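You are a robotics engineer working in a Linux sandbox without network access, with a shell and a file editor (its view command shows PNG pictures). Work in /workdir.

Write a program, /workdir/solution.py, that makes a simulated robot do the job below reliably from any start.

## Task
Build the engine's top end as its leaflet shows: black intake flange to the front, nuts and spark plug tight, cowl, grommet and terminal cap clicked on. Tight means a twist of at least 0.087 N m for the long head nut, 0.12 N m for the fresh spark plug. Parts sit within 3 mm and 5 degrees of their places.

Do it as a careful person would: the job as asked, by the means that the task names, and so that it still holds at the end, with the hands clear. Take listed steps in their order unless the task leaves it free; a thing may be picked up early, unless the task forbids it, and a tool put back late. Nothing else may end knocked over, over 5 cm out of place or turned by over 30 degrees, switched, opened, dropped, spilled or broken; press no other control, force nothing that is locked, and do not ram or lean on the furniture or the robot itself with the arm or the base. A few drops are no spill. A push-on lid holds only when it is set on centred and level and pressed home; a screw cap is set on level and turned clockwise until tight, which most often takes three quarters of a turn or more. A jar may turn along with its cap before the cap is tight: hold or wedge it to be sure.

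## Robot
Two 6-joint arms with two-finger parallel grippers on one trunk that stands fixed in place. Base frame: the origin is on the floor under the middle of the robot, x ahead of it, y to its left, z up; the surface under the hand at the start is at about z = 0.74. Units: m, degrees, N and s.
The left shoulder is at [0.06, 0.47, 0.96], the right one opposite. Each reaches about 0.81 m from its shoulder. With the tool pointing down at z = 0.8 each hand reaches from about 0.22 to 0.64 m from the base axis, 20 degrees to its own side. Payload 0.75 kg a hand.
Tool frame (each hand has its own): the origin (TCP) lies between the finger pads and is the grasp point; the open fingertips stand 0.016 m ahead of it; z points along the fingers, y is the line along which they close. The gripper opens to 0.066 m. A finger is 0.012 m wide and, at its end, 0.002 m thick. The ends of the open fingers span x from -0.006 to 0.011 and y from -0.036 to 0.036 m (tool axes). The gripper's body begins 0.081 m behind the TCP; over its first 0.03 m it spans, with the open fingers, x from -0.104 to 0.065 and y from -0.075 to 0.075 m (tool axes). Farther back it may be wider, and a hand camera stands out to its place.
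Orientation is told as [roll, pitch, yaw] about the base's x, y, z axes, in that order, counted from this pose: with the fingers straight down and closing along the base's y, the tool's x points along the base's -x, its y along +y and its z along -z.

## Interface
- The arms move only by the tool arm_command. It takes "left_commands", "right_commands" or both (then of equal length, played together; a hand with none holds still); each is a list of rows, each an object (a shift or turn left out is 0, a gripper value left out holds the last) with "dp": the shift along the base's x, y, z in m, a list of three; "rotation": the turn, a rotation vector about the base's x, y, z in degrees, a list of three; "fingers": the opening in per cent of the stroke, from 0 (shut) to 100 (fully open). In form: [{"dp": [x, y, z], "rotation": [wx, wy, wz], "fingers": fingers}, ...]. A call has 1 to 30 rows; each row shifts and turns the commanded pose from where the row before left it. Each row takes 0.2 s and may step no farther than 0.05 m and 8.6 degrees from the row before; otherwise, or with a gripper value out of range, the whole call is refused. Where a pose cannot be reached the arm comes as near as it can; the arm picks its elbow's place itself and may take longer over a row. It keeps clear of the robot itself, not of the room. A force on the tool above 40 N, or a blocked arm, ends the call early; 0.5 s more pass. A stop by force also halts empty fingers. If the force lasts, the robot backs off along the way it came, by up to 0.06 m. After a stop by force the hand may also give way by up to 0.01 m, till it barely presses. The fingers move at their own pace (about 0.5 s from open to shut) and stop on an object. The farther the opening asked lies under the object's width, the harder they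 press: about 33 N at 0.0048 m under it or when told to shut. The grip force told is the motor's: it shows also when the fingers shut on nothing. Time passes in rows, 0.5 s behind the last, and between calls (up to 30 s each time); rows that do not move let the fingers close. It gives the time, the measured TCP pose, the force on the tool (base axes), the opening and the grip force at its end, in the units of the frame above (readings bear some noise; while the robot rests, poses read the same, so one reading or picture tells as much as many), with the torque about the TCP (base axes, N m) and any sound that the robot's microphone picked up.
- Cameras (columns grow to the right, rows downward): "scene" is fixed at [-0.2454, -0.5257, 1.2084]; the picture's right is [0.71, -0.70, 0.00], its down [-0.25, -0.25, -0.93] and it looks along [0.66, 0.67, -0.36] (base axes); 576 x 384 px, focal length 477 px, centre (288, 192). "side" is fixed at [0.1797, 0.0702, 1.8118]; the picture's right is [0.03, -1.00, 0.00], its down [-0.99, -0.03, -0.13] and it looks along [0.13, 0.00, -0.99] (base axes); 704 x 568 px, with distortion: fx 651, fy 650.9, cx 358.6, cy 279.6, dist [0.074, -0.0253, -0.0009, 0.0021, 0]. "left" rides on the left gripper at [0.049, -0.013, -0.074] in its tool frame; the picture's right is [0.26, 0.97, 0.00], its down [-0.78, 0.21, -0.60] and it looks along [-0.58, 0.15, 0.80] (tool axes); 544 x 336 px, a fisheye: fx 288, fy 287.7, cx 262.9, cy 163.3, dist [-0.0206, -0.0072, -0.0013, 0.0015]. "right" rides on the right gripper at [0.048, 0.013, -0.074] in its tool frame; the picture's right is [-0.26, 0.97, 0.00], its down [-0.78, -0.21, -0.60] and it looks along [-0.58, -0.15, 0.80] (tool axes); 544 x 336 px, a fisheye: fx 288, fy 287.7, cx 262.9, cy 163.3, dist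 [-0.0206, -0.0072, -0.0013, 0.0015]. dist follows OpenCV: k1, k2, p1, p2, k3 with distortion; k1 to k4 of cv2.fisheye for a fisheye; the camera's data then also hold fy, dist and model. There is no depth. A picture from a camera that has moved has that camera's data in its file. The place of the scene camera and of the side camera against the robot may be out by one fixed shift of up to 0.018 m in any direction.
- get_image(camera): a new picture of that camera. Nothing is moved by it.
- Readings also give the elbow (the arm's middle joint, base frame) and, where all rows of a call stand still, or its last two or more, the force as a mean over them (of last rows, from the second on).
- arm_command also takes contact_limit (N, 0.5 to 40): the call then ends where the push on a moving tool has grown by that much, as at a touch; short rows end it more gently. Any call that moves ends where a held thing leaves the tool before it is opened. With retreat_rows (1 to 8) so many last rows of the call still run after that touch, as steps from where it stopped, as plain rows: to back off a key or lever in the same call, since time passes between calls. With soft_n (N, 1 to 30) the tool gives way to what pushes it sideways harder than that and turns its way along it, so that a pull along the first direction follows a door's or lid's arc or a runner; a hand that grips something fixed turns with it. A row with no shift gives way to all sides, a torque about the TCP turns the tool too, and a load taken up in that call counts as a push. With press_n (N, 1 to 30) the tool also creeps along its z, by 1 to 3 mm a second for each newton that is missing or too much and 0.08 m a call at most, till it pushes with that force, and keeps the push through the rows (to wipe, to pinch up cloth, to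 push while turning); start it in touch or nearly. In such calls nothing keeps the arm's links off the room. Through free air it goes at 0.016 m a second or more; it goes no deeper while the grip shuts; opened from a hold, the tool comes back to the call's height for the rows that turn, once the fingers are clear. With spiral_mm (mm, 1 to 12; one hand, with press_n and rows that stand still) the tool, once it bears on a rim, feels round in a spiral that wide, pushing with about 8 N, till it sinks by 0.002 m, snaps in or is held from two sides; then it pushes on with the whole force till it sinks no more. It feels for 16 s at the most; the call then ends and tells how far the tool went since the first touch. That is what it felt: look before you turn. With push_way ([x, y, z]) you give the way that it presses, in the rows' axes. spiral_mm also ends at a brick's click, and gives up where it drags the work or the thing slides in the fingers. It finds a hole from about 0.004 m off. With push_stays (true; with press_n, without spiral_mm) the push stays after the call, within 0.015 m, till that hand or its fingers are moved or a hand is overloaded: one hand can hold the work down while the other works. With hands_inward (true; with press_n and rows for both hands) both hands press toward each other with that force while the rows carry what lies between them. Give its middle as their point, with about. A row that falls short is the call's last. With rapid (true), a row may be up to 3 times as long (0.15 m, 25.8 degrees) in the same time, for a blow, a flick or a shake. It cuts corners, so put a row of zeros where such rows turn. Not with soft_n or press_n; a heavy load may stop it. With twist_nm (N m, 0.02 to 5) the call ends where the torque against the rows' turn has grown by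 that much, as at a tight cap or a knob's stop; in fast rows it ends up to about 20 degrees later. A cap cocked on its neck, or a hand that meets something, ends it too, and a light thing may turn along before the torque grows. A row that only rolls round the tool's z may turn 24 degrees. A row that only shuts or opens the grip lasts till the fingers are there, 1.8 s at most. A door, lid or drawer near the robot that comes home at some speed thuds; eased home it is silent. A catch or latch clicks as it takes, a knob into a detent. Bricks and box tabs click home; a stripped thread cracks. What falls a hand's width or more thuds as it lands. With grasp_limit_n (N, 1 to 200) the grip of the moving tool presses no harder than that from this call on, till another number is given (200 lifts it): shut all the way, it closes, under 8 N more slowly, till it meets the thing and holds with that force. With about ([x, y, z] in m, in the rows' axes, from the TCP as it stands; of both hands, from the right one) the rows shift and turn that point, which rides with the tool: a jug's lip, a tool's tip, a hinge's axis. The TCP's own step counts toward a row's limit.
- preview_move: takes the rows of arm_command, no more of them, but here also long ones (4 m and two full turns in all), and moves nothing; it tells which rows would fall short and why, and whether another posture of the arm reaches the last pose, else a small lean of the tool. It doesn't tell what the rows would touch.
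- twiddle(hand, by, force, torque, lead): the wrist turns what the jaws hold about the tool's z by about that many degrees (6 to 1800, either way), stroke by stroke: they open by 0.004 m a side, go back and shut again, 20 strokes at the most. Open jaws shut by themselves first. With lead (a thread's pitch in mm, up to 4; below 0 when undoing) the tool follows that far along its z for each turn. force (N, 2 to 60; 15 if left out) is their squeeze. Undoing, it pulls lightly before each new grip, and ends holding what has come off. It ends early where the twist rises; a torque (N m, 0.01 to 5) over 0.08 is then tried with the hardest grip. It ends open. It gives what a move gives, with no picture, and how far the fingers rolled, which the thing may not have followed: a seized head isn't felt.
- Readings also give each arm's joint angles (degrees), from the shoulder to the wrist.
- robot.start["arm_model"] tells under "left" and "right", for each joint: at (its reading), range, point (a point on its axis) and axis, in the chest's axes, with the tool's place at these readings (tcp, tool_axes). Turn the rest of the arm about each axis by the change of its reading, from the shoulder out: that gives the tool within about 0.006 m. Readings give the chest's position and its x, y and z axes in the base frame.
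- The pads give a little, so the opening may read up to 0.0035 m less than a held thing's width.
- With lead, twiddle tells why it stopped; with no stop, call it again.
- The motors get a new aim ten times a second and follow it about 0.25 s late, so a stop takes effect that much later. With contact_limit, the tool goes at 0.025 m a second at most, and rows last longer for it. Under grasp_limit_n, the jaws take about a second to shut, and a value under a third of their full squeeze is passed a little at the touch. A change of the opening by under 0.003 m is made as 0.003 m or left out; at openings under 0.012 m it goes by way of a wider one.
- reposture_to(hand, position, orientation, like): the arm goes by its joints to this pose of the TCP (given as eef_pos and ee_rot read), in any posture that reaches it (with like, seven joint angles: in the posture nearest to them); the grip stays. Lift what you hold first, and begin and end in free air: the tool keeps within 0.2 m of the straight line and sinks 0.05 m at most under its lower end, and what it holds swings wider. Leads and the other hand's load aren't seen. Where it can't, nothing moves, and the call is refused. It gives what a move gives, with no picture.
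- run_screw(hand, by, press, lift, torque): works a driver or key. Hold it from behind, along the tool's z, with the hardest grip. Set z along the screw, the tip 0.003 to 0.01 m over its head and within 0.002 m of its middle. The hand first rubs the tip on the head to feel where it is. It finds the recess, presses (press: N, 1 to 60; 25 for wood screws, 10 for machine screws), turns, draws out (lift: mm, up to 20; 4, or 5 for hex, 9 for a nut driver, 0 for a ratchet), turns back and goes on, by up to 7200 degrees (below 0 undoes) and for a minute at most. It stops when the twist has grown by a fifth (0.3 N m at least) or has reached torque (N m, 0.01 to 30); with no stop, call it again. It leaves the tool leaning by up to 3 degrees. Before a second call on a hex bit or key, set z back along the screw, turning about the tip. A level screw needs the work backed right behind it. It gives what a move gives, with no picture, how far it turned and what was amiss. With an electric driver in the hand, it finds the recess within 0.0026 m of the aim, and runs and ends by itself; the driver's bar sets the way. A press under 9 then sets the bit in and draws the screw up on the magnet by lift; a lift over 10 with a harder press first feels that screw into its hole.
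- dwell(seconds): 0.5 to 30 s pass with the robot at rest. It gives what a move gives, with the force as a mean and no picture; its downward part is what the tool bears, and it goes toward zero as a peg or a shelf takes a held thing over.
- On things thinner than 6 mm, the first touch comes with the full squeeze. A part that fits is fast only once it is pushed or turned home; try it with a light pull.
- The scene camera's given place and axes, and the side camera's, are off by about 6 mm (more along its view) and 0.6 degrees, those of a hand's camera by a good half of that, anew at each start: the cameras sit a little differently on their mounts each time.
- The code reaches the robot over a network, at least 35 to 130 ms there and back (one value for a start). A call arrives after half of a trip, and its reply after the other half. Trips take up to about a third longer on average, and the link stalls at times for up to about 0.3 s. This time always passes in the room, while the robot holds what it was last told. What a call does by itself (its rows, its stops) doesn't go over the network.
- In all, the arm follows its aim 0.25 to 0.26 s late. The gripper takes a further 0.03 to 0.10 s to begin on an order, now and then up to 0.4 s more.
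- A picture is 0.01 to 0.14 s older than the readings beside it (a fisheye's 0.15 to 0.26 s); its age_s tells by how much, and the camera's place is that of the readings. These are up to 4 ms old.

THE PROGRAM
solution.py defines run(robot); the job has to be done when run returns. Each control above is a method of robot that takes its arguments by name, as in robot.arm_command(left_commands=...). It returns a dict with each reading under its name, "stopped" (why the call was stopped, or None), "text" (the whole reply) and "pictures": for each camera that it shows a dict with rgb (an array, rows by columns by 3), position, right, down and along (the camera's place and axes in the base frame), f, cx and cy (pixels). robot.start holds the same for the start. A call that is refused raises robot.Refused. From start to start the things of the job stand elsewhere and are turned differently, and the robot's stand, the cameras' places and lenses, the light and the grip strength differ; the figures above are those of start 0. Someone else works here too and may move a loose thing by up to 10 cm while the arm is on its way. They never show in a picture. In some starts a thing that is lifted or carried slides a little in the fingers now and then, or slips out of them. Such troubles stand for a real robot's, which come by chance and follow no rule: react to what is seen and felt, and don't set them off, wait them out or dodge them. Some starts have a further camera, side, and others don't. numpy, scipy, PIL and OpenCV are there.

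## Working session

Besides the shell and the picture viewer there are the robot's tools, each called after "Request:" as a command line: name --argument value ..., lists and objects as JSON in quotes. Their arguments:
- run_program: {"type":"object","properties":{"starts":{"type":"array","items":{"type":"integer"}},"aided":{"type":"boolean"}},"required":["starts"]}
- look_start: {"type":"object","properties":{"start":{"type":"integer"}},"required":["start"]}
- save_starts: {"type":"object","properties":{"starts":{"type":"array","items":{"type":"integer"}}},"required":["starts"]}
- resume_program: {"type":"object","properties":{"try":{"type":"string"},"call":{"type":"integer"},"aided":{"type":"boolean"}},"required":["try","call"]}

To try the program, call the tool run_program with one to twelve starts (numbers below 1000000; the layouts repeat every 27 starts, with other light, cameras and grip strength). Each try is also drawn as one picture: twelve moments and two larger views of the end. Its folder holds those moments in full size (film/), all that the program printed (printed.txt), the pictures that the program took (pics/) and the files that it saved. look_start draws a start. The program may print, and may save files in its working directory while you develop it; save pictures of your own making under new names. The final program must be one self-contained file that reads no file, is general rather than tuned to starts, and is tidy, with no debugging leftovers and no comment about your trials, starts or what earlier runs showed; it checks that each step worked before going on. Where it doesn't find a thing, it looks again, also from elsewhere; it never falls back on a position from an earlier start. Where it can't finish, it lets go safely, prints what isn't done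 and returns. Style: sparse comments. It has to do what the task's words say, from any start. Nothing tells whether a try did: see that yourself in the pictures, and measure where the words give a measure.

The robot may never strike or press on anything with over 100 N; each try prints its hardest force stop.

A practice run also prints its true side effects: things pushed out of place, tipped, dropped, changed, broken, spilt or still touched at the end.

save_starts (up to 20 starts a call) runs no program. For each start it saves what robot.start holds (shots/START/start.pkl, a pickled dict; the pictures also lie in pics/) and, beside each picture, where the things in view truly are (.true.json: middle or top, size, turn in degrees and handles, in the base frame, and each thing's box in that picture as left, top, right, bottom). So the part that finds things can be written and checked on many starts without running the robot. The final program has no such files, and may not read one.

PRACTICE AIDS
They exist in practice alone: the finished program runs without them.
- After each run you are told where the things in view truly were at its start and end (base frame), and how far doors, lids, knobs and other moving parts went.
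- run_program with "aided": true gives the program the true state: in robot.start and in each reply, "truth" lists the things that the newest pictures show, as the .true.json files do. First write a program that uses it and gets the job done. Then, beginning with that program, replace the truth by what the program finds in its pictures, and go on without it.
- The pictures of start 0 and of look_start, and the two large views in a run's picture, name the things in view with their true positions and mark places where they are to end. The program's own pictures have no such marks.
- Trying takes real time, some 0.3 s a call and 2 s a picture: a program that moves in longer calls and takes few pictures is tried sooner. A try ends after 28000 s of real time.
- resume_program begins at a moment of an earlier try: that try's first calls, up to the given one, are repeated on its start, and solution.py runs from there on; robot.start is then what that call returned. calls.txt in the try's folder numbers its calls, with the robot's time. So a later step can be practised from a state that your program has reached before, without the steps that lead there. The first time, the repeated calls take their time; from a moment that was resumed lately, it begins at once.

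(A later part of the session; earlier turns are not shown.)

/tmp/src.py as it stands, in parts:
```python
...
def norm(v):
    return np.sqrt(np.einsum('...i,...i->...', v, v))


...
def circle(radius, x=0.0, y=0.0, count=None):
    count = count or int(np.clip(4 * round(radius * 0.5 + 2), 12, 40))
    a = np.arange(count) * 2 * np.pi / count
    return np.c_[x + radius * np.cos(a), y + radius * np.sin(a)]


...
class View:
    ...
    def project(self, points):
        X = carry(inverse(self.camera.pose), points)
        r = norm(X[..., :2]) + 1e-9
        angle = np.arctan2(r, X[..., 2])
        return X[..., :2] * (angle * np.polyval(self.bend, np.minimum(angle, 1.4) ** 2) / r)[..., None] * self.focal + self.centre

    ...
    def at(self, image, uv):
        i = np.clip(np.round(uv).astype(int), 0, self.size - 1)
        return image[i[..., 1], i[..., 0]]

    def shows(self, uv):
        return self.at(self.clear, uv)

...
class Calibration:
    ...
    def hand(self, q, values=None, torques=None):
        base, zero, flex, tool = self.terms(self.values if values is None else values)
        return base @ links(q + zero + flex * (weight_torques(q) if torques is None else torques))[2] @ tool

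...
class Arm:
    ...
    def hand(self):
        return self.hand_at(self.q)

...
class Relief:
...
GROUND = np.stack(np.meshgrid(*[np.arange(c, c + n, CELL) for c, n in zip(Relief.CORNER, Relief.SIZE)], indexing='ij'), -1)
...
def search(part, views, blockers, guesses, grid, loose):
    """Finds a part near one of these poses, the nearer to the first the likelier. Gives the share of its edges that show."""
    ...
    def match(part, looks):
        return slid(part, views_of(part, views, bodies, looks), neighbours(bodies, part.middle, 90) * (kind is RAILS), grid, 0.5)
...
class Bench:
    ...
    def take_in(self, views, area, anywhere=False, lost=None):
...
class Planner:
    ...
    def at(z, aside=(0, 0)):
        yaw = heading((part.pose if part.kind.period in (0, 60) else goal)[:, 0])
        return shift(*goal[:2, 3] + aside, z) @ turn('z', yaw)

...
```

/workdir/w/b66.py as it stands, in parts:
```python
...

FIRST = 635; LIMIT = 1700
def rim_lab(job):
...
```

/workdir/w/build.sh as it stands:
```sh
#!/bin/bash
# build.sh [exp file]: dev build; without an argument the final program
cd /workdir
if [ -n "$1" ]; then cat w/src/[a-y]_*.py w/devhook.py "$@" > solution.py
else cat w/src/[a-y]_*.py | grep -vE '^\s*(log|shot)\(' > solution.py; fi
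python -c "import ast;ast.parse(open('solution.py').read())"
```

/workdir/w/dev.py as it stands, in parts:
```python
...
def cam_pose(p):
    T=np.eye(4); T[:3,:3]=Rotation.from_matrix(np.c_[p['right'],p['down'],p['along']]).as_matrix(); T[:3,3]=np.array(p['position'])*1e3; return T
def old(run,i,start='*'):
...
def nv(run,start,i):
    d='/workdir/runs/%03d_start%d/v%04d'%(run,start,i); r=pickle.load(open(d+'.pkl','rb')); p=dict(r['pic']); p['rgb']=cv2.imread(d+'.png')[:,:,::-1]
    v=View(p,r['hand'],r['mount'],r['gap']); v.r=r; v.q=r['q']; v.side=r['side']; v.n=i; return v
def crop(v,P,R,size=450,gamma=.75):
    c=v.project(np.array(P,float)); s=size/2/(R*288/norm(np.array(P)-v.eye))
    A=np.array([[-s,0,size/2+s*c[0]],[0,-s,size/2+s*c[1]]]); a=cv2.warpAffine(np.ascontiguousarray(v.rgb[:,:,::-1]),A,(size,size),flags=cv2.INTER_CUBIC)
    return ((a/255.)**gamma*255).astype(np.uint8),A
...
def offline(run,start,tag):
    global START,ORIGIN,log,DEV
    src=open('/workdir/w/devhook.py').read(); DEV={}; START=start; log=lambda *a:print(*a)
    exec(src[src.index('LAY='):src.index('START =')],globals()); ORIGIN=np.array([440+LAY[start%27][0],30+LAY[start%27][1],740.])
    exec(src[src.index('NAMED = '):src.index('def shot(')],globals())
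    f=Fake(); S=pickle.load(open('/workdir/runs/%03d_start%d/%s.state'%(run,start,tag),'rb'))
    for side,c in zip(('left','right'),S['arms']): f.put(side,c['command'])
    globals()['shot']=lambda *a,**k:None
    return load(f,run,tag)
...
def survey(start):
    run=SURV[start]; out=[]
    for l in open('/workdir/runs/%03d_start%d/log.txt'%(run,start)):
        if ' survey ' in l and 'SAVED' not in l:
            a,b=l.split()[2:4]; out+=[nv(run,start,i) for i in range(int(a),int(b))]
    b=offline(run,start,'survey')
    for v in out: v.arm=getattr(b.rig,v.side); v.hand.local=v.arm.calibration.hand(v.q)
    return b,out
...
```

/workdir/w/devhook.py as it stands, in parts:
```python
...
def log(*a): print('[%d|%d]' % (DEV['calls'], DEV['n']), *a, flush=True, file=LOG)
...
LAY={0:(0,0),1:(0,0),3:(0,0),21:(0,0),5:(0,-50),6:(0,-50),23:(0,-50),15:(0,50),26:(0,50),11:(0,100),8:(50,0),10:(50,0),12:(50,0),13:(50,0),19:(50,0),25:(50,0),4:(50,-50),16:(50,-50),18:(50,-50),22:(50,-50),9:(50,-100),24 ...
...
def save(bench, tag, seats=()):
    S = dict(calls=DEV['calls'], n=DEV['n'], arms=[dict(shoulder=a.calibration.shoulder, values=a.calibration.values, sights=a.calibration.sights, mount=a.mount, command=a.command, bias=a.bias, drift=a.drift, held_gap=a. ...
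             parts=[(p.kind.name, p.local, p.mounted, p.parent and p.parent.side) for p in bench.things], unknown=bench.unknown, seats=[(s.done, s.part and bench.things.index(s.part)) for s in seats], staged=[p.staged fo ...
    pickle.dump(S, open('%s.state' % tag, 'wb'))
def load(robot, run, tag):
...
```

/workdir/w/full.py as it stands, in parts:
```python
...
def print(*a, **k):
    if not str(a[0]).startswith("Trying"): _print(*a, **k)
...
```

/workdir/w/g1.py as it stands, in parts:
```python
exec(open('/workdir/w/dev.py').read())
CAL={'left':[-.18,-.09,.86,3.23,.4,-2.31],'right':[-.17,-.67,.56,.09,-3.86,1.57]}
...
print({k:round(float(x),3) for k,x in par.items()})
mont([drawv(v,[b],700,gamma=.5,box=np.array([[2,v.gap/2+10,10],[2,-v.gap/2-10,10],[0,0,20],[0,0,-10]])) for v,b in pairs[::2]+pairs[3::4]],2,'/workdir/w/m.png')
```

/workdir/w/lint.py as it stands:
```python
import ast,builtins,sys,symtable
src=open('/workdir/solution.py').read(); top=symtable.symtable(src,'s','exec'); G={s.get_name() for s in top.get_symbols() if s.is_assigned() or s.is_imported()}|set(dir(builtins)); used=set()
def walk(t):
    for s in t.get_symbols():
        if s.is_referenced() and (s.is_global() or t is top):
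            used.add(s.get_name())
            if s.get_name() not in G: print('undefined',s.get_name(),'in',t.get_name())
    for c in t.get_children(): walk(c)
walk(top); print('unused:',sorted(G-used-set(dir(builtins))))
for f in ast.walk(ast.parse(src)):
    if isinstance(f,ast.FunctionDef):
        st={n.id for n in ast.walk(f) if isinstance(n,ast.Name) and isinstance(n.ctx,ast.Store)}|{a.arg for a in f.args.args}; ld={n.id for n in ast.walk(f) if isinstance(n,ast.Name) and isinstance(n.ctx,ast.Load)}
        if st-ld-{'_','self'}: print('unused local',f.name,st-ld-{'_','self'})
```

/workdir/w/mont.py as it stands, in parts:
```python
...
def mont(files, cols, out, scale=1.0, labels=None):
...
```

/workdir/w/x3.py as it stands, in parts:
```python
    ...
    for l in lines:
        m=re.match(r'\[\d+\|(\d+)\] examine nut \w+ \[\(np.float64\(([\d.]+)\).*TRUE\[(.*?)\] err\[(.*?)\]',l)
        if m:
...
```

```bash
cd /workdir/w; cat > cy.py <<'E'
import sys,glob,re
for d in sorted(glob.glob('/workdir/runs/%03d_start*'%int(sys.argv[1]))):
    out=d[-4:].lstrip('t')+':'; go=False
    for l in open(d+'/log.txt'):
        m=re.match(r'\[(\d+)\|\d+\] (.*)',l)
        if not m: continue
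        c,t=m.groups()
        if t.startswith('DROP'): out+=' | '+t.split()[1][:2]
        elif t.startswith('search'): out+='s'
        elif t.startswith('set down'): out+='+'
        elif t.startswith('CYCLE'): out+='!'
        elif t.startswith('STOPPED'): out+='FAIL@'+c
        elif t.startswith('STOP') and 'force' in t: out+='F'
        elif t.startswith('last look') and 'washer' in last and re.search(r'tilt (8\d|9\d)',t): out+='R'
        elif t.startswith('TROUBLE'):
            k=re.search(r'slipped|no longer|seems|missed|no arm|stopped|BUG|not show|not on|reach|free way|sticks|turned|not go',t); out+='<%s%s@%s>'%('lab '*('lab' in t),k[0] if k else t[8:30],c)
        if t.startswith('examine'): last=t
    print(out)
E
cat > lw.sh <<'E'
#!/bin/bash
python - "$@" <<'P'
import sys,re
r,s,a,b=map(int,sys.argv[1:5]); w=int((sys.argv[5:]or[170])[0])
for l in open('/workdir/runs/%03d_start%d/log.txt'%(r,s)):
    m=re.match(r'\[(\d+)\|',l)
    if m and a<=int(m[1])<=b and not re.search(r'\] (land|watch|hover)',l):
        l=re.sub(r'np\.\w+|array','',l); l=re.sub(r'(\d)\.(?=[ ,\]])',r'\1',l); l=re.sub(r'\b0\.(\d)',r'.\1',l); l=re.sub(r' +',' ',l).replace('[ ','[').replace(' ]',']'); print(l.rstrip()[:w])
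P
E
chmod +x lw.sh
cat > tv.py <<'E'
import sys,pickle,os,numpy as np
src=open('/workdir/w/devhook.py').read(); exec(src[src.index('LAY='):src.index('START =')])
r,s,a,b=map(int,sys.argv[1:5]); O=np.array([440+LAY[s%27][0],30+LAY[s%27][1],740.]); seen={}
for i in range(a,b):
    f='/workdir/runs/%03d_start%d/v%04d.pkl'%(r,s,i)
    if not os.path.exists(f): break
    d=pickle.load(open(f,'rb')); eye=(d['hand']@d['mount'])[:3,3]
    for t in d['truth'] or []:
        if sys.argv[5] in t['name']:
            p=np.array(t['centre'])*1e3-O; seen.setdefault((*map(round,p),t['yaw'],t.get('tilt',0)),[]).append(i)
for k,v in seen.items(): print(k,v[0],'-',v[-1])
E
cat > cv.py <<'E'
import sys,os
exec(open('/workdir/w/dev.py').read())
ims=[]
for job in ' '.join(sys.argv[1:]).split('/'):
    r,s,spec=job.split(); r,s=int(r),int(s); w,p=spec.split(':'); *P,R=map(float,p.split(',')); P=np.array(P)
    if 'x' in w:
        ab,n=w.split('x'); a,b=map(int,ab.split('-')); V=[nv(r,s,i) for i in range(a,b) if os.path.exists('/workdir/runs/%03d_start%d/v%04d.pkl'%(r,s,i))]
        V=sorted([v for v in V if v.shows(v.project(P))],key=lambda v:norm(v.eye-P))[:int(n)]
    else: V=[nv(r,s,int(i)) for i in w.split(',')]
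    for v in V:
        a=crop(v,P,R,300)[0]; cv2.putText(a,'%d %d'%(s,v.n),(3,16),0,.55,(0,255,255),2); ims.append(a)
mont(ims,5,'/workdir/w/m.png',1)
E
cat > rp.py <<'E'
exec(open('/workdir/w/dev.py').read())
import re
def searches_of(run,start,a,b):
    L=open('/workdir/runs/%03d_start%d/log.txt'%(run,start)).read().split('\n'); out=[]
    for i,l in enumerate(L):
        m=re.match(r'\[(\d+)\|(\d+)\] search (\d+) \((\d+)[.\d]*, (\w+)\) \[(.*?)\]',l)
        if m and a<=int(m[1])<=b:
            e=next(re.match(r'\[\d+\|(\d+)\]',x)[1] for x in L[i+1:] if ' found ' in x)
            out.append((int(m[1]),range(int(m[2]),int(e)),int(m[3]),int(m[4]),m[5]=='True',np.array(m[6].split(),float)))
    return out
def setup(run,start,s,kind):
    call,ns,count,dist,anyw,mid=s; b=offline(run,start,'s%d'%call); V=[nv(run,start,n) for n in ns]
    for v in V: v.arm=getattr(b.rig,v.side); v.hand.local=v.arm.calibration.hand(v.q)
    b.dropped=dict(b.last_seen); b.clutter=pickle.load(open('/workdir/runs/%03d_start%d/s%d.state'%(run,start,call),'rb')).get('clutter',b.unknown&False)
    spots=np.array(b.WHOLE)-np.mean(b.WHOLE,0)+mid if count==18 else mid+circle({3:12,6:65,4:24}[count],count=count)
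    return b,V,np.min([norm(GROUND - spot) for spot in spots], 0) < 0.5 * dist
def replay(run,start,a,z,kind,only=lambda s:True):
    for s in searches_of(run,start,a,z):
        if only(s):
            t=time.time(); b,V,area=setup(run,start,s,kind); print(start,s[:1],s[2:],end=' '); b.take_in(V,area,s[4],kind); print('   %.0f s'%(time.time()-t))
E
cat > at.py <<'E'
# at.py run start x y z (base, mm) from to [n] [R]: crops of the program's pictures round a point
import sys,glob,json,cv2,numpy as np
run,start=int(sys.argv[1]),sys.argv[2]; P=np.array(sys.argv[3:6],float)/1e3; a,b=int(sys.argv[6]),int(sys.argv[7]); n=int(sys.argv[8]) if sys.argv[8:] else 8; R=float(sys.argv[9]) if sys.argv[9:] else 45
out=[]
for f in glob.glob('/workdir/runs/%03d_start%s/pics/*.json'%(run,start)):
    k=int(f.split('/')[-1].split('_')[0]); c=json.load(open(f))
    if not a<=k<=b or 'position' not in c: continue
    d=P-c['position']; x,y,z=[d@c[w] for w in('right','down','along')]; th=np.arctan2(np.hypot(x,y),z); s=288*th/np.hypot(x,y); u,v=c['cx']+s*x,c['cy']+s*y
    if 30<u<514 and 20<v<250: out.append((np.linalg.norm(d),k,f,u,v))
ims=[]
for d,k,f,u,v in sorted(sorted(out)[:n],key=lambda o:o[1]):
    im=cv2.imread(f[:-4]+'png'); s=160/(R*.288/d); A=np.array([[-s,0,160+s*u],[0,-s,160+s*v]]); t=cv2.warpAffine(im,A,(320,320),flags=cv2.INTER_CUBIC); t=((t/255.)**.75*255).astype(np.uint8)
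    cv2.putText(t,f.split('/')[-1][:-5],(4,16),0,.55,(0,255,255),2); ims.append(t)
while len(ims)%4: ims.append(ims[0]*0)
cv2.imwrite('/workdir/w/m.png',np.vstack([np.hstack(ims[i:i+4]) for i in range(0,len(ims),4)]))
E
sed -i 's/unknown=bench.unknown, seats/unknown=bench.unknown, clutter=bench.clutter, seats/' devhook.py
cd /workdir; find runs/0[0-2]* runs/04[0-9]* runs/05[0-5]* -type f \( -name 'v[0-9]*' -o -name 'o[0-9]*' -o -name '*.state' \) | wc -l
sed -e 's/FIRST = 635; LIMIT = 1700/FIRST = 635; LIMIT = 1200/' w/b66.py > w/b67.py; grep -n "FIRST\|LIMIT" w/b67.py; w/build.sh w/full.py w/lab.py w/b67.py
```

```text
25779
2:LIMIT = 3000; TRIES = 9
55:FIRST = 611
57:    k = START - FIRST
60:FIRST = 635; LIMIT = 1200
82:    k = START - FIRST
```

Request:
run_program --starts '[635,636,637,638,640,641]' --aided true

```text
start 635: the program ran to its end; ended at 1307 s after 933 calls; force stops 0; side effects: none; picture: runs/067_start635/film.png
truly, at the start (base frame, m): base gasket middle [0.404, 0.346, 0.756], turned -92.0 degrees; cylinder barrel middle [0.521, 0.286, 0.764], turned -35.0 degrees; copper head gasket middle [0.402, 0.262, 0.756], turned -93.0 degrees; cylinder head middle [0.627, 0.346, 0.754], turned 104.0 degrees; head washer middle [0.385, -0.079, 0.756], turned -90.0 degrees; head washer middle [0.385, -0.123, 0.756], turned -90.0 degrees; head washer middle [0.387, -0.154, 0.747], turned -92.0 degrees; head washer middle [0.385, -0.211, 0.756], turned -90.0 degrees; long head nut middle [0.339, 0.016, 0.748], turned -126.0 degrees; long head nut middle [0.346, -0.085, 0.745], turned -104.0 degrees; long head nut middle [0.448, -0.114, 0.748], turned -71.0 degrees; long head nut middle [0.438, -0.179, 0.748], turned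 -96.0 degrees; fresh spark plug middle [0.515, -0.07, 0.767], turned -90.0 degrees; red cowl middle [0.54, -0.172, 0.761], turned -105.0 degrees; cowl grommet middle [0.609, -0.056, 0.747], turned 60.0 degrees; terminal cap middle [0.621, -0.143, 0.756], turned -88.0 degrees
truly, at the end (base frame, m): base gasket middle [0.404, 0.346, 0.756], turned -92.0 degrees; cylinder barrel middle [0.521, 0.286, 0.764], turned -35.0 degrees; copper head gasket middle [0.402, 0.262, 0.756], turned -93.0 degrees; cylinder head middle [0.627, 0.346, 0.754], turned 104.0 degrees; head washer middle [0.385, -0.08, 0.756], turned -128.0 degrees; head washer middle [0.386, -0.125, 0.756], turned 172.0 degrees; head washer middle [0.387, -0.154, 0.747], turned -92.0 degrees; head washer middle [0.367, 0.145, 0.746], turned -55.0 degrees; long head nut middle [0.339, 0.016, 0.748], turned -126.0 degrees; long head nut middle [0.346, -0.085, 0.745], turned -104.0 degrees; long head nut middle [0.448, -0.114, 0.748], turned -71.0 degrees; long head nut middle [0.438, -0.179, 0.748], turned -96.0 degrees; fresh spark plug middle [0.515, -0.07, 0.767], turned -90.0 degrees; red cowl middle [0.54, -0.172, 0.761], turned -105.0 degrees; cowl grommet middle [0.609, -0.056, 0.747], turned 60.0 degrees; terminal cap middle [0.621, -0.143, 0.756], turned -88.0 degrees
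done 0 t=1307 real 1215 cpu 123

start 636: the program ran to its end; ended at 1433 s after 1054 calls; force stops 0; side effects: none; picture: runs/067_start636/film.png
truly, at the start (base frame, m): base gasket middle [0.305, 0.35, 0.756], turned -90.0 degrees; cylinder barrel middle [0.477, 0.217, 0.764], turned 108.0 degrees; copper head gasket middle [0.305, 0.26, 0.756], turned -90.0 degrees; cylinder head middle [0.425, 0.343, 0.754], turned 69.0 degrees; head washer middle [0.285, -0.079, 0.756], turned -90.0 degrees; head washer middle [0.282, -0.135, 0.747], turned -80.0 degrees; head washer middle [0.285, -0.167, 0.756], turned -90.0 degrees; head washer middle [0.285, -0.211, 0.756], turned -90.0 degrees; long head nut middle [0.406, -0.017, 0.745], turned 157.0 degrees; long head nut middle [0.358, -0.116, 0.748], turned -101.0 degrees; long head nut middle [0.247, -0.087, 0.745], turned 7.0 degrees; long head nut middle [0.447, -0.107, 0.748], turned -77.0 degrees; fresh spark plug middle [0.415, -0.07, 0.767], turned -90.0 degrees; red cowl middle [0.45, -0.173, 0.761], turned -96.0 degrees; cowl grommet middle [0.558, 0.037, 0.747], turned -127.0 degrees; terminal cap middle [0.505, -0.085, 0.756], turned -92.0 degrees
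truly, at the end (base frame, m): base gasket middle [0.305, 0.35, 0.756], turned -90.0 degrees; cylinder barrel middle [0.477, 0.217, 0.764], turned 108.0 degrees; copper head gasket middle [0.305, 0.26, 0.756], turned -90.0 degrees; cylinder head middle [0.425, 0.343, 0.754], turned 69.0 degrees; head washer middle [0.287, -0.068, 0.747], turned -110.0 degrees; head washer middle [0.282, -0.135, 0.747], turned -80.0 degrees; head washer middle [0.286, -0.166, 0.756], turned -128.0 degrees; head washer middle [0.287, -0.209, 0.756], turned 40.0 degrees; long head nut middle [0.406, -0.017, 0.745], turned 157.0 degrees; long head nut middle [0.358, -0.116, 0.748], turned -101.0 degrees; long head nut middle [0.247, -0.087, 0.745], turned 7.0 degrees; long head nut middle [0.447, -0.107, 0.748], turned -77.0 degrees; fresh spark plug middle [0.415, -0.07, 0.767], turned -90.0 degrees; red cowl middle [0.45, -0.173, 0.761], turned -96.0 degrees; cowl grommet middle [0.558, 0.037, 0.747], turned -127.0 degrees; terminal cap middle [0.505, -0.085, 0.756], turned -92.0 degrees
done 0 t=1433 real 1300 cpu 108

start 637: the program ran to its end; ended at 1312 s after 957 calls; force stops 0; side effects: none; picture: runs/067_start637/film.png
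truly, at the start (base frame, m): base gasket middle [0.355, 0.25, 0.756], turned -90.0 degrees; cylinder barrel middle [0.454, 0.177, 0.764], turned -46.0 degrees; copper head gasket middle [0.353, 0.165, 0.756], turned -89.0 degrees; cylinder head middle [0.391, 0.022, 0.754], turned 96.0 degrees; head washer middle [0.335, -0.179, 0.756], turned -90.0 degrees; head washer middle [0.335, -0.223, 0.756], turned -90.0 degrees; head washer middle [0.335, -0.267, 0.756], turned -90.0 degrees; head washer middle [0.338, -0.297, 0.747], turned -87.0 degrees; long head nut middle [0.403, -0.233, 0.748], turned -92.0 degrees; long head nut middle [0.438, -0.214, 0.745], turned -145.0 degrees; long head nut middle [0.385, -0.265, 0.745], turned 2.0 degrees; long head nut middle [0.389, -0.32, 0.745], turned -82.0 degrees; fresh spark plug middle [0.465, -0.17, 0.767], turned -90.0 degrees; red cowl middle [0.471, -0.3, 0.761], turned -90.0 degrees; cowl grommet middle [0.585, -0.172, 0.747], turned -101.0 degrees; terminal cap middle [0.531, -0.165, 0.756], turned -56.0 degrees
truly, at the end (base frame, m): base gasket middle [0.355, 0.25, 0.756], turned -90.0 degrees; cylinder barrel middle [0.454, 0.177, 0.764], turned -46.0 degrees; copper head gasket middle [0.353, 0.165, 0.756], turned -89.0 degrees; cylinder head middle [0.391, 0.022, 0.754], turned 96.0 degrees; head washer middle [0.389, -0.106, 0.746], turned 67.0 degrees; head washer middle [0.336, -0.222, 0.756], turned -68.0 degrees; head washer middle [0.336, -0.266, 0.756], turned 98.0 degrees; head washer middle [0.338, -0.297, 0.747], turned -87.0 degrees; long head nut middle [0.403, -0.233, 0.748], turned -92.0 degrees; long head nut middle [0.438, -0.214, 0.745], turned -145.0 degrees; long head nut middle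 [0.385, -0.265, 0.745], turned 2.0 degrees; long head nut middle [0.389, -0.32, 0.745], turned -82.0 degrees; fresh spark plug middle [0.465, -0.17, 0.767], turned -90.0 degrees; red cowl middle [0.471, -0.3, 0.761], turned -90.0 degrees; cowl grommet middle [0.585, -0.172, 0.747], turned -101.0 degrees; terminal cap middle [0.531, -0.165, 0.756], turned -56.0 degrees
done 0 t=1312 real 1252 cpu 103

start 638: the program ran to its end; ended at 1297 s after 909 calls; force stops 0; side effects: none; picture: runs/067_start638/film.png
truly, at the start (base frame, m): base gasket middle [0.455, 0.3, 0.756], turned -90.0 degrees; cylinder barrel middle [0.676, 0.21, 0.764], turned 133.0 degrees; copper head gasket middle [0.455, 0.21, 0.756], turned -90.0 degrees; cylinder head middle [0.563, 0.304, 0.754], turned -26.0 degrees; head washer middle [0.435, -0.129, 0.756], turned -90.0 degrees; head washer middle [0.434, -0.16, 0.747], turned -101.0 degrees; head washer middle [0.435, -0.217, 0.756], turned -90.0 degrees; head washer middle [0.435, -0.261, 0.756], turned -90.0 degrees; long head nut middle [0.585, -0.073, 0.745], turned 119.0 degrees; long head nut middle [0.397, -0.123, 0.748], turned -95.0 degrees; long head nut middle [0.476, -0.127, 0.748], turned -77.0 degrees; long head nut middle [0.515, -0.207, 0.748], turned -115.0 degrees; fresh spark plug middle [0.556, -0.149, 0.749], turned 162.0 degrees; red cowl middle [0.608, -0.246, 0.761], turned -75.0 degrees; cowl grommet middle [0.641, -0.147, 0.747], turned -88.0 degrees; terminal cap middle [0.681, -0.199, 0.749], turned 169.0 degrees
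truly, at the end (base frame, m): base gasket middle [0.455, 0.3, 0.756], turned -90.0 degrees; cylinder barrel middle [0.676, 0.21, 0.764], turned 133.0 degrees; copper head gasket middle [0.455, 0.21, 0.756], turned -90.0 degrees; cylinder head middle [0.563, 0.304, 0.754], turned -26.0 degrees; head washer middle [0.496, -0.063, 0.746], turned 68.0 degrees; head washer middle [0.434, -0.16, 0.747], turned -101.0 degrees; head washer middle [0.436, -0.217, 0.756], turned 8.0 degrees; head washer middle [0.418, 0.105, 0.741], turned -38.0 degrees; long head nut middle [0.585, -0.073, 0.745], turned 119.0 degrees; long head nut middle [0.397, -0.123, 0.748], turned -95.0 degrees; long head nut middle [0.476, -0.127, 0.748], turned -77.0 degrees; long head nut middle [0.515, -0.207, 0.748], turned -115.0 degrees; fresh spark plug middle [0.556, -0.149, 0.749], turned 162.0 degrees; red cowl middle [0.608, -0.246, 0.761], turned -75.0 degrees; cowl grommet middle [0.641, -0.147, 0.747], turned -88.0 degrees; terminal cap middle [0.681, -0.199, 0.749], turned 169.0 degrees
done 0 t=1297 real 1208 cpu 96

start 640: the program ran to its end; ended at 1364 s after 965 calls; force stops 3, the hardest at 43 N; side effects: none; picture: runs/067_start640/film.png
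truly, at the start (base frame, m): base gasket middle [0.355, 0.3, 0.756], turned -90.0 degrees; cylinder barrel middle [0.541, 0.163, 0.764], turned -130.0 degrees; copper head gasket middle [0.355, 0.21, 0.756], turned -90.0 degrees; cylinder head middle [0.474, 0.263, 0.754], turned -71.0 degrees; head washer middle [0.335, -0.129, 0.756], turned -90.0 degrees; head washer middle [0.331, -0.161, 0.747], turned -90.0 degrees; head washer middle [0.335, -0.217, 0.756], turned -90.0 degrees; head washer middle [0.335, -0.261, 0.756], turned -90.0 degrees; long head nut middle [0.416, -0.145, 0.748], turned -100.0 degrees; long head nut middle [0.432, -0.061, 0.748], turned -66.0 degrees; long head nut middle [0.278, -0.113, 0.748], turned -68.0 degrees; long head nut middle [0.394, -0.213, 0.748], turned -57.0 degrees; fresh spark plug middle [0.465, -0.12, 0.767], turned -90.0 degrees; red cowl middle [0.475, -0.247, 0.761], turned -102.0 degrees; cowl grommet middle [0.538, -0.134, 0.747], turned -65.0 degrees; terminal cap middle [0.569, -0.252, 0.756], turned -57.0 degrees
truly, at the end (base frame, m): base gasket middle [0.355, 0.3, 0.756], turned -90.0 degrees; cylinder barrel middle [0.541, 0.163, 0.764], turned -130.0 degrees; copper head gasket middle [0.355, 0.21, 0.756], turned -90.0 degrees; cylinder head middle [0.474, 0.263, 0.754], turned -71.0 degrees; head washer middle [0.364, 0.128, 0.741], turned -67.0 degrees; head washer middle [0.331, -0.161, 0.747], turned -90.0 degrees; head washer middle [0.335, -0.205, 0.747], turned -111.0 degrees; head washer middle [0.398, 0.164, 0.741], turned 170.0 degrees; long head nut middle [0.416, -0.145, 0.748], turned -100.0 degrees; long head nut middle [0.432, -0.061, 0.748], turned -66.0 degrees; long head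 nut middle [0.278, -0.113, 0.748], turned -68.0 degrees; long head nut middle [0.394, -0.213, 0.748], turned -57.0 degrees; fresh spark plug middle [0.465, -0.12, 0.767], turned -90.0 degrees; red cowl middle [0.475, -0.247, 0.761], turned -102.0 degrees; cowl grommet middle [0.538, -0.134, 0.747], turned -65.0 degrees; terminal cap middle [0.569, -0.252, 0.756], turned -57.0 degrees
done 0 t=1364 real 1263 cpu 112

start 641: the program ran to its end; ended at 1236 s after 900 calls; force stops 0; side effects: none; picture: runs/067_start641/film.png
truly, at the start (base frame, m): base gasket middle [0.405, 0.3, 0.756], turned -90.0 degrees; cylinder barrel middle [0.63, 0.172, 0.764], turned -150.0 degrees; copper head gasket middle [0.405, 0.21, 0.756], turned -90.0 degrees; cylinder head middle [0.524, 0.195, 0.754], turned -81.0 degrees; head washer middle [0.385, -0.129, 0.756], turned -90.0 degrees; head washer middle [0.385, -0.173, 0.756], turned -90.0 degrees; head washer middle [0.386, -0.204, 0.747], turned -80.0 degrees; head washer middle [0.385, -0.261, 0.756], turned -90.0 degrees; long head nut middle [0.496, -0.064, 0.745], turned -139.0 degrees; long head nut middle [0.425, -0.186, 0.745], turned 119.0 degrees; long head nut middle [0.436, -0.151, 0.748], turned -64.0 degrees; long head nut middle [0.351, -0.162, 0.748], turned -89.0 degrees; fresh spark plug middle [0.515, -0.12, 0.767], turned -90.0 degrees; red cowl middle [0.509, -0.191, 0.761], turned -108.0 degrees; cowl grommet middle [0.671, -0.139, 0.747], turned -96.0 degrees; terminal cap middle [0.583, -0.148, 0.756], turned -60.0 degrees
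truly, at the end (base frame, m): base gasket middle [0.405, 0.3, 0.756], turned -90.0 degrees; cylinder barrel middle [0.63, 0.172, 0.764], turned -150.0 degrees; copper head gasket middle [0.405, 0.21, 0.756], turned -90.0 degrees; cylinder head middle [0.524, 0.195, 0.754], turned -81.0 degrees; head washer middle [0.387, -0.129, 0.756], turned -172.0 degrees; head washer middle [0.392, -0.157, 0.747], turned 44.0 degrees; head washer middle [0.386, -0.204, 0.747], turned -80.0 degrees; head washer middle [0.388, -0.257, 0.756], turned 172.0 degrees; long head nut middle [0.496, -0.064, 0.745], turned -139.0 degrees; long head nut middle [0.425, -0.186, 0.745], turned 119.0 degrees; long head nut middle [0.436, -0.151, 0.748], turned -64.0 degrees; long head nut middle [0.351, -0.162, 0.748], turned -89.0 degrees; fresh spark plug middle [0.515, -0.12, 0.767], turned -90.0 degrees; red cowl middle [0.509, -0.191, 0.761], turned -108.0 degrees; cowl grommet middle [0.671, -0.139, 0.747], turned -96.0 degrees; terminal cap middle [0.583, -0.148, 0.756], turned -60.0 degrees
done 0 t=1236 real 1213 cpu 169
```

```bash
cd /workdir; ls runs | tail -2; python w/cy.py $(ls runs | tail -1 | cut -c2-3) | cut -c1-400
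```

```text
067_start640
067_start641
635:+ | waR!+<lab seems@304> | wa!++ | waR!++ | waR!+<lab slipped@587> | wa+!++ | waR!++ | waR!++ | wa
636:+ | wassssR!+<lab seems@410> | wa!++ | wasR!++ | wassssR!+<lab seems@772> | wa!++ | wasR!++ | wasR!+<lab seems@1052> | wa
637:+ | waR!++ | waR!++ | waR!++ | waR!++ | waR!++ | waR!++ | waR!++ | waR!++ | wa
638:+ | waR!++ | waR!++ | waR!++ | waR!++ | waR!++ | waR!++ | waR!++ | wa
640:<lab seems@201> | wa!<lab slipped@230><lab seems@244> | wa!++ | waR!+<lab seems@398> | wa!+F<lab stopped@461> | waF<stopped@462>F<stopped@463>+!++ | waR!++ | waR!++ | waR!++ | waR!+<lab slipped@959> | wa
641:<lab seems@201> | wa!+<lab seems@255> | wa!++ | waR!+<lab missed@422> | wa+!+<lab no longer@518> | wa+<seems@586>!+<lab slipped@649> | wa+<seems@725>!+<lab seems@780> | wa!+<lab seems@839> | wa!+<lab seems@898> | wa
```

```bash
cd /workdir; w/lw.sh 67 640 385 500 190; w/lw.sh 67 641 400 520 150
```

```text
[394|72] examine washer right [((.82), ([-.71, 1.38, .03]), 6)] TRUE[-155 -246 16] err[-.8 .4 -.2] yaw 0 tilt 0
[398|73] last look .13/67 [-0 -0 -0 -0 -.2 .1] TRUE[-155 -246 16] err[-.8 .6 -.6] yaw -0 tilt 0
[398|73] TROUBLE lab upset the washer seems to have moved
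[398|73] DROP washer
[398|73] === deliver 4 washer t=543 real 538
[398|73] plan washer right cost 46 direct 46 pick 43 way 15 w 14 end 0 tilt 30
[407|75] examine washer right [((.84), ([.13, -.23, .33]), 7)] TRUE[-155 -246 16] err[-.6 .4 -.2] yaw -0 tilt 0
[407|75] plan washer right cost 36 direct 36 pick 33 way 15 w 14 end 0 tilt 30
[411|76] last look .82/67 [0 -0 -0 0 .4 .3] TRUE[-155 -246 16] err[-.6 .2 -.8] yaw -0 tilt 0
[420|76] gap 12.9 for 14 force 10.0 miss [1.2 .5 -.5]
[423|76] CYCLE ok
[425|77] measure .80/55 anchors .84 hand [-.3 .5 -.2 1.4 .4 1.1] grip [.3 .7 -.3 .1 -.1 .4] at [-154.5 -246.4 44.8] lean .3 gap 12.9 F [3 2 -2] TRUE[-155 -247 45] err[.5 .6 .6] yaw -0 tilt 0
[432|77] set down [0 -.1 -.2 .6 .2 -.8] F [-3 -2 1] miss [.6 .2 -.8]
[436|77] === upset washer 90 [0]
[436|77] upset cost 408.35305570566385 [-102 76 7]
[447|79] examine washer left [((.76), ([-.23, .05, -.05]), 2)] TRUE[-155 -161 16] err[-.2 .3 -.3] yaw 0 tilt 0
[451|80] last look .80/81 [-0 -0 0 -0 .1 .2] TRUE[-155 -161 16] err[-.3 .3 -.4] yaw -0 tilt 0
[458|80] gap 13.1 for 14 force 9.4 miss [.7 .7 -.5]
[461|80] STOP reposture_to stopped (left hand): the force on the tool passed its limit at 40 N (the readings are from after the stop); the commanded pose is now the measured one []
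[461|80] TROUBLE lab upset the left arm was stopped on its way
[461|80] DROP washer
[462|80] STOP arm_command stopped in row 5 (left hand): the force on the tool passed its limit at 43 N (the readings are from after the stop); the commanded pose is now the measured one []
[462|80] TROUBLE the left arm was stopped on its way
[463|80] STOP arm_command stopped in row 3 (left hand): the force on the tool passed its limit at 40 N (the readings are from after the stop); the commanded pose is now the measured one []
[463|80] TROUBLE the left arm was stopped on its way
[471|80] set down [-.1 -0 0 .3 -1.1 8] F [-3 4 6] miss [.3 -1.1 1.6]
[494|84] found spark plug [((.67), ([-25, -150, 27]), 1)]
[494|84] found nut [((.71), ([-75, -175, 8]), 0), ((.7), ([-213, -142, 8]), 1), ((.66), ([-97, -242, 8]), 0), ((.64), ([-59, -91, 8]), 1)]
[494|84] found washer [((1.0), ([-159, -191, 7]), 3), ((.91), ([-155, -246, 16]), 1), ((.85), ([-156, -235, 7]), 1)]
[403|73] last look .76/80 [0 -0 -0 -.1 -0 -0] TRUE[-151 -287 16] err[-1.3 -1 .5] yaw 0 tilt 0
[419|73] gap 21.6 for 14 force .6 miss [.5 -.1 4.2]
[422|73] TROUBLE lab upset the fingers missed the washer
[422|73] DROP washer
[422|73] === deliver 4 washer t=566 real 575
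[422|73] plan washer right cost 89 direct 127 pick 25 way 63 w 14 end 0 tilt 0 stage [-156 -292 15] lean 0
[432|75] examine washer right [((.89), ([.05, .07, .05]), 2)] TRUE[-151 -287 16] err[-1.2 -.9 .6] yaw -0 tilt 0
[432|75] plan washer right cost 87 direct 122 pick 22 way 63 w 14 end 0 tilt 0 stage [-156 -292 15] lean 0
[436|76] last look .88/83 [0 -0 -0 .1 .2 .1] TRUE[-151 -287 16] err[-1.3 -1.1 .6] yaw 0 tilt 0
[446|76] gap 12.6 for 14 force 11.1 miss [2.9 -2.7 -.3]
[457|76] set down [.2 -0 -0 .4 1.1 .3] F [-2 -2 4] miss [.4 1.1 .3]
[461|76] === deliver 4 washer t=630 real 645
[461|76] plan washer right cost 52 direct 52 pick 51 way 17 w 14 end 0 tilt 42
[470|78] examine washer right [((.9), ([.92, .2 , .48]), 4)] TRUE[-153 -289 16] err[-.7 -1 .3] yaw -0 tilt 0
[470|78] plan washer right cost 56 direct 56 pick 55 way 17 w 14 end 0 tilt 42
[474|79] last look .43/82 [0 -0 0 .2 .4 .2] TRUE[-153 -289 16] err[-.9 -1.4 1.1] yaw 0 tilt 0
[485|79] gap 12.6 for 14 force 9.8 miss [2.9 -.1 .6]
[488|79] CYCLE ok
[490|80] measure .74/53 anchors .67 hand [.1 -.2 -.1 1 .1 -.7] grip [-.2 1.5 -.1 -.3 -.2 .2] at [-153.6 -290.1 61] lean 2.1 gap 12.6 F [1 0 -2] TRUE[-
[501|80] set down [-.1 -.3 0 1.2 -1.1 .8] F [-2 -4 8] miss [1.2 -1.1 .8]
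[505|80] === upset washer 90 [0]
[505|80] upset cost 689.4355734765264 [87 -252 7]
[514|82] examine washer nothing TRUE[-155 -188 7] err[1.7 -12.1 8.8] yaw 0 tilt 180
[518|83] examine washer nothing TRUE[-155 -188 7] err[1.7 -12.1 8.8] yaw 0 tilt 180
[518|83] TROUBLE lab upset the washer is no longer where it was
[518|83] DROP washer
[518|83] === deliver 4 washer t=714 real 732
```

```bash
cd /workdir; w/build.sh; python w/lint.py; wc solution.py; grep -nE "log\(|shot\(|error_of|truth|open\(|pickle|traceback|DEV|START" solution.py | grep -v "np.log" ; awk 'length>150' solution.py | wc -l; sed -n 1,30p solution.py; grep -n "#" solution.py | grep -v -- "-----" ; cp solution.py w/solution_068.py; mkdir -p w/src_068; cp w/src/*.py w/src_068/; python -c "import solution; print('imports')"; rm -rf __pycache__
```

```text
unused: ['run']
  2397  15114 119644 solution.py
0
"""Builds the top end of a small engine with two arms and their hand cameras.

Lengths are in mm. The world frame stands on the table under the cylinder's axis, x toward the leaflet.
"""
from functools import cached_property, lru_cache
from itertools import islice

import cv2
import numpy as np
from scipy.ndimage import maximum_filter
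from scipy.optimize import least_squares
from scipy.spatial.transform import Rotation


class Trouble(Exception):
    """A step did not go as it should."""


class Missing(Trouble):
    """A part is nowhere to be seen."""


MISHAPS = Trouble, ArithmeticError, LookupError, ValueError, cv2.error


# ---------------------------------------------------------------- poses

def shift(x=0.0, y=0.0, z=0.0):
    T = np.eye(4)
    T[:3, 3] = x, y, z
374:        self.twins = EVERY_15 if period == 60 else self.turns  # the jaws turn a hexagon to their own yaw
420:COPPER_GASKET.rests = [rest for rest in COPPER_GASKET.rests if abs(rest[0, 0]) > 0.68]  # it is square, and goes on turned as it lies
479:# What tells a part from its reverse: the barrel's orange port and the cap's dark mouth.
1982:        arm.fingers(width - squeeze, 200)  # with the limit at once, the fingers would stall on the surface
2129:            if seat.lead and part.foot < top:  # the thread holds it
2148:        stack, loose = stack + [Frame(seat.pose, Shape(rod(4.4, -0.5, 12)))], spread([2, 2, 5], 0.4)  # its hole tells nothing
imports
```

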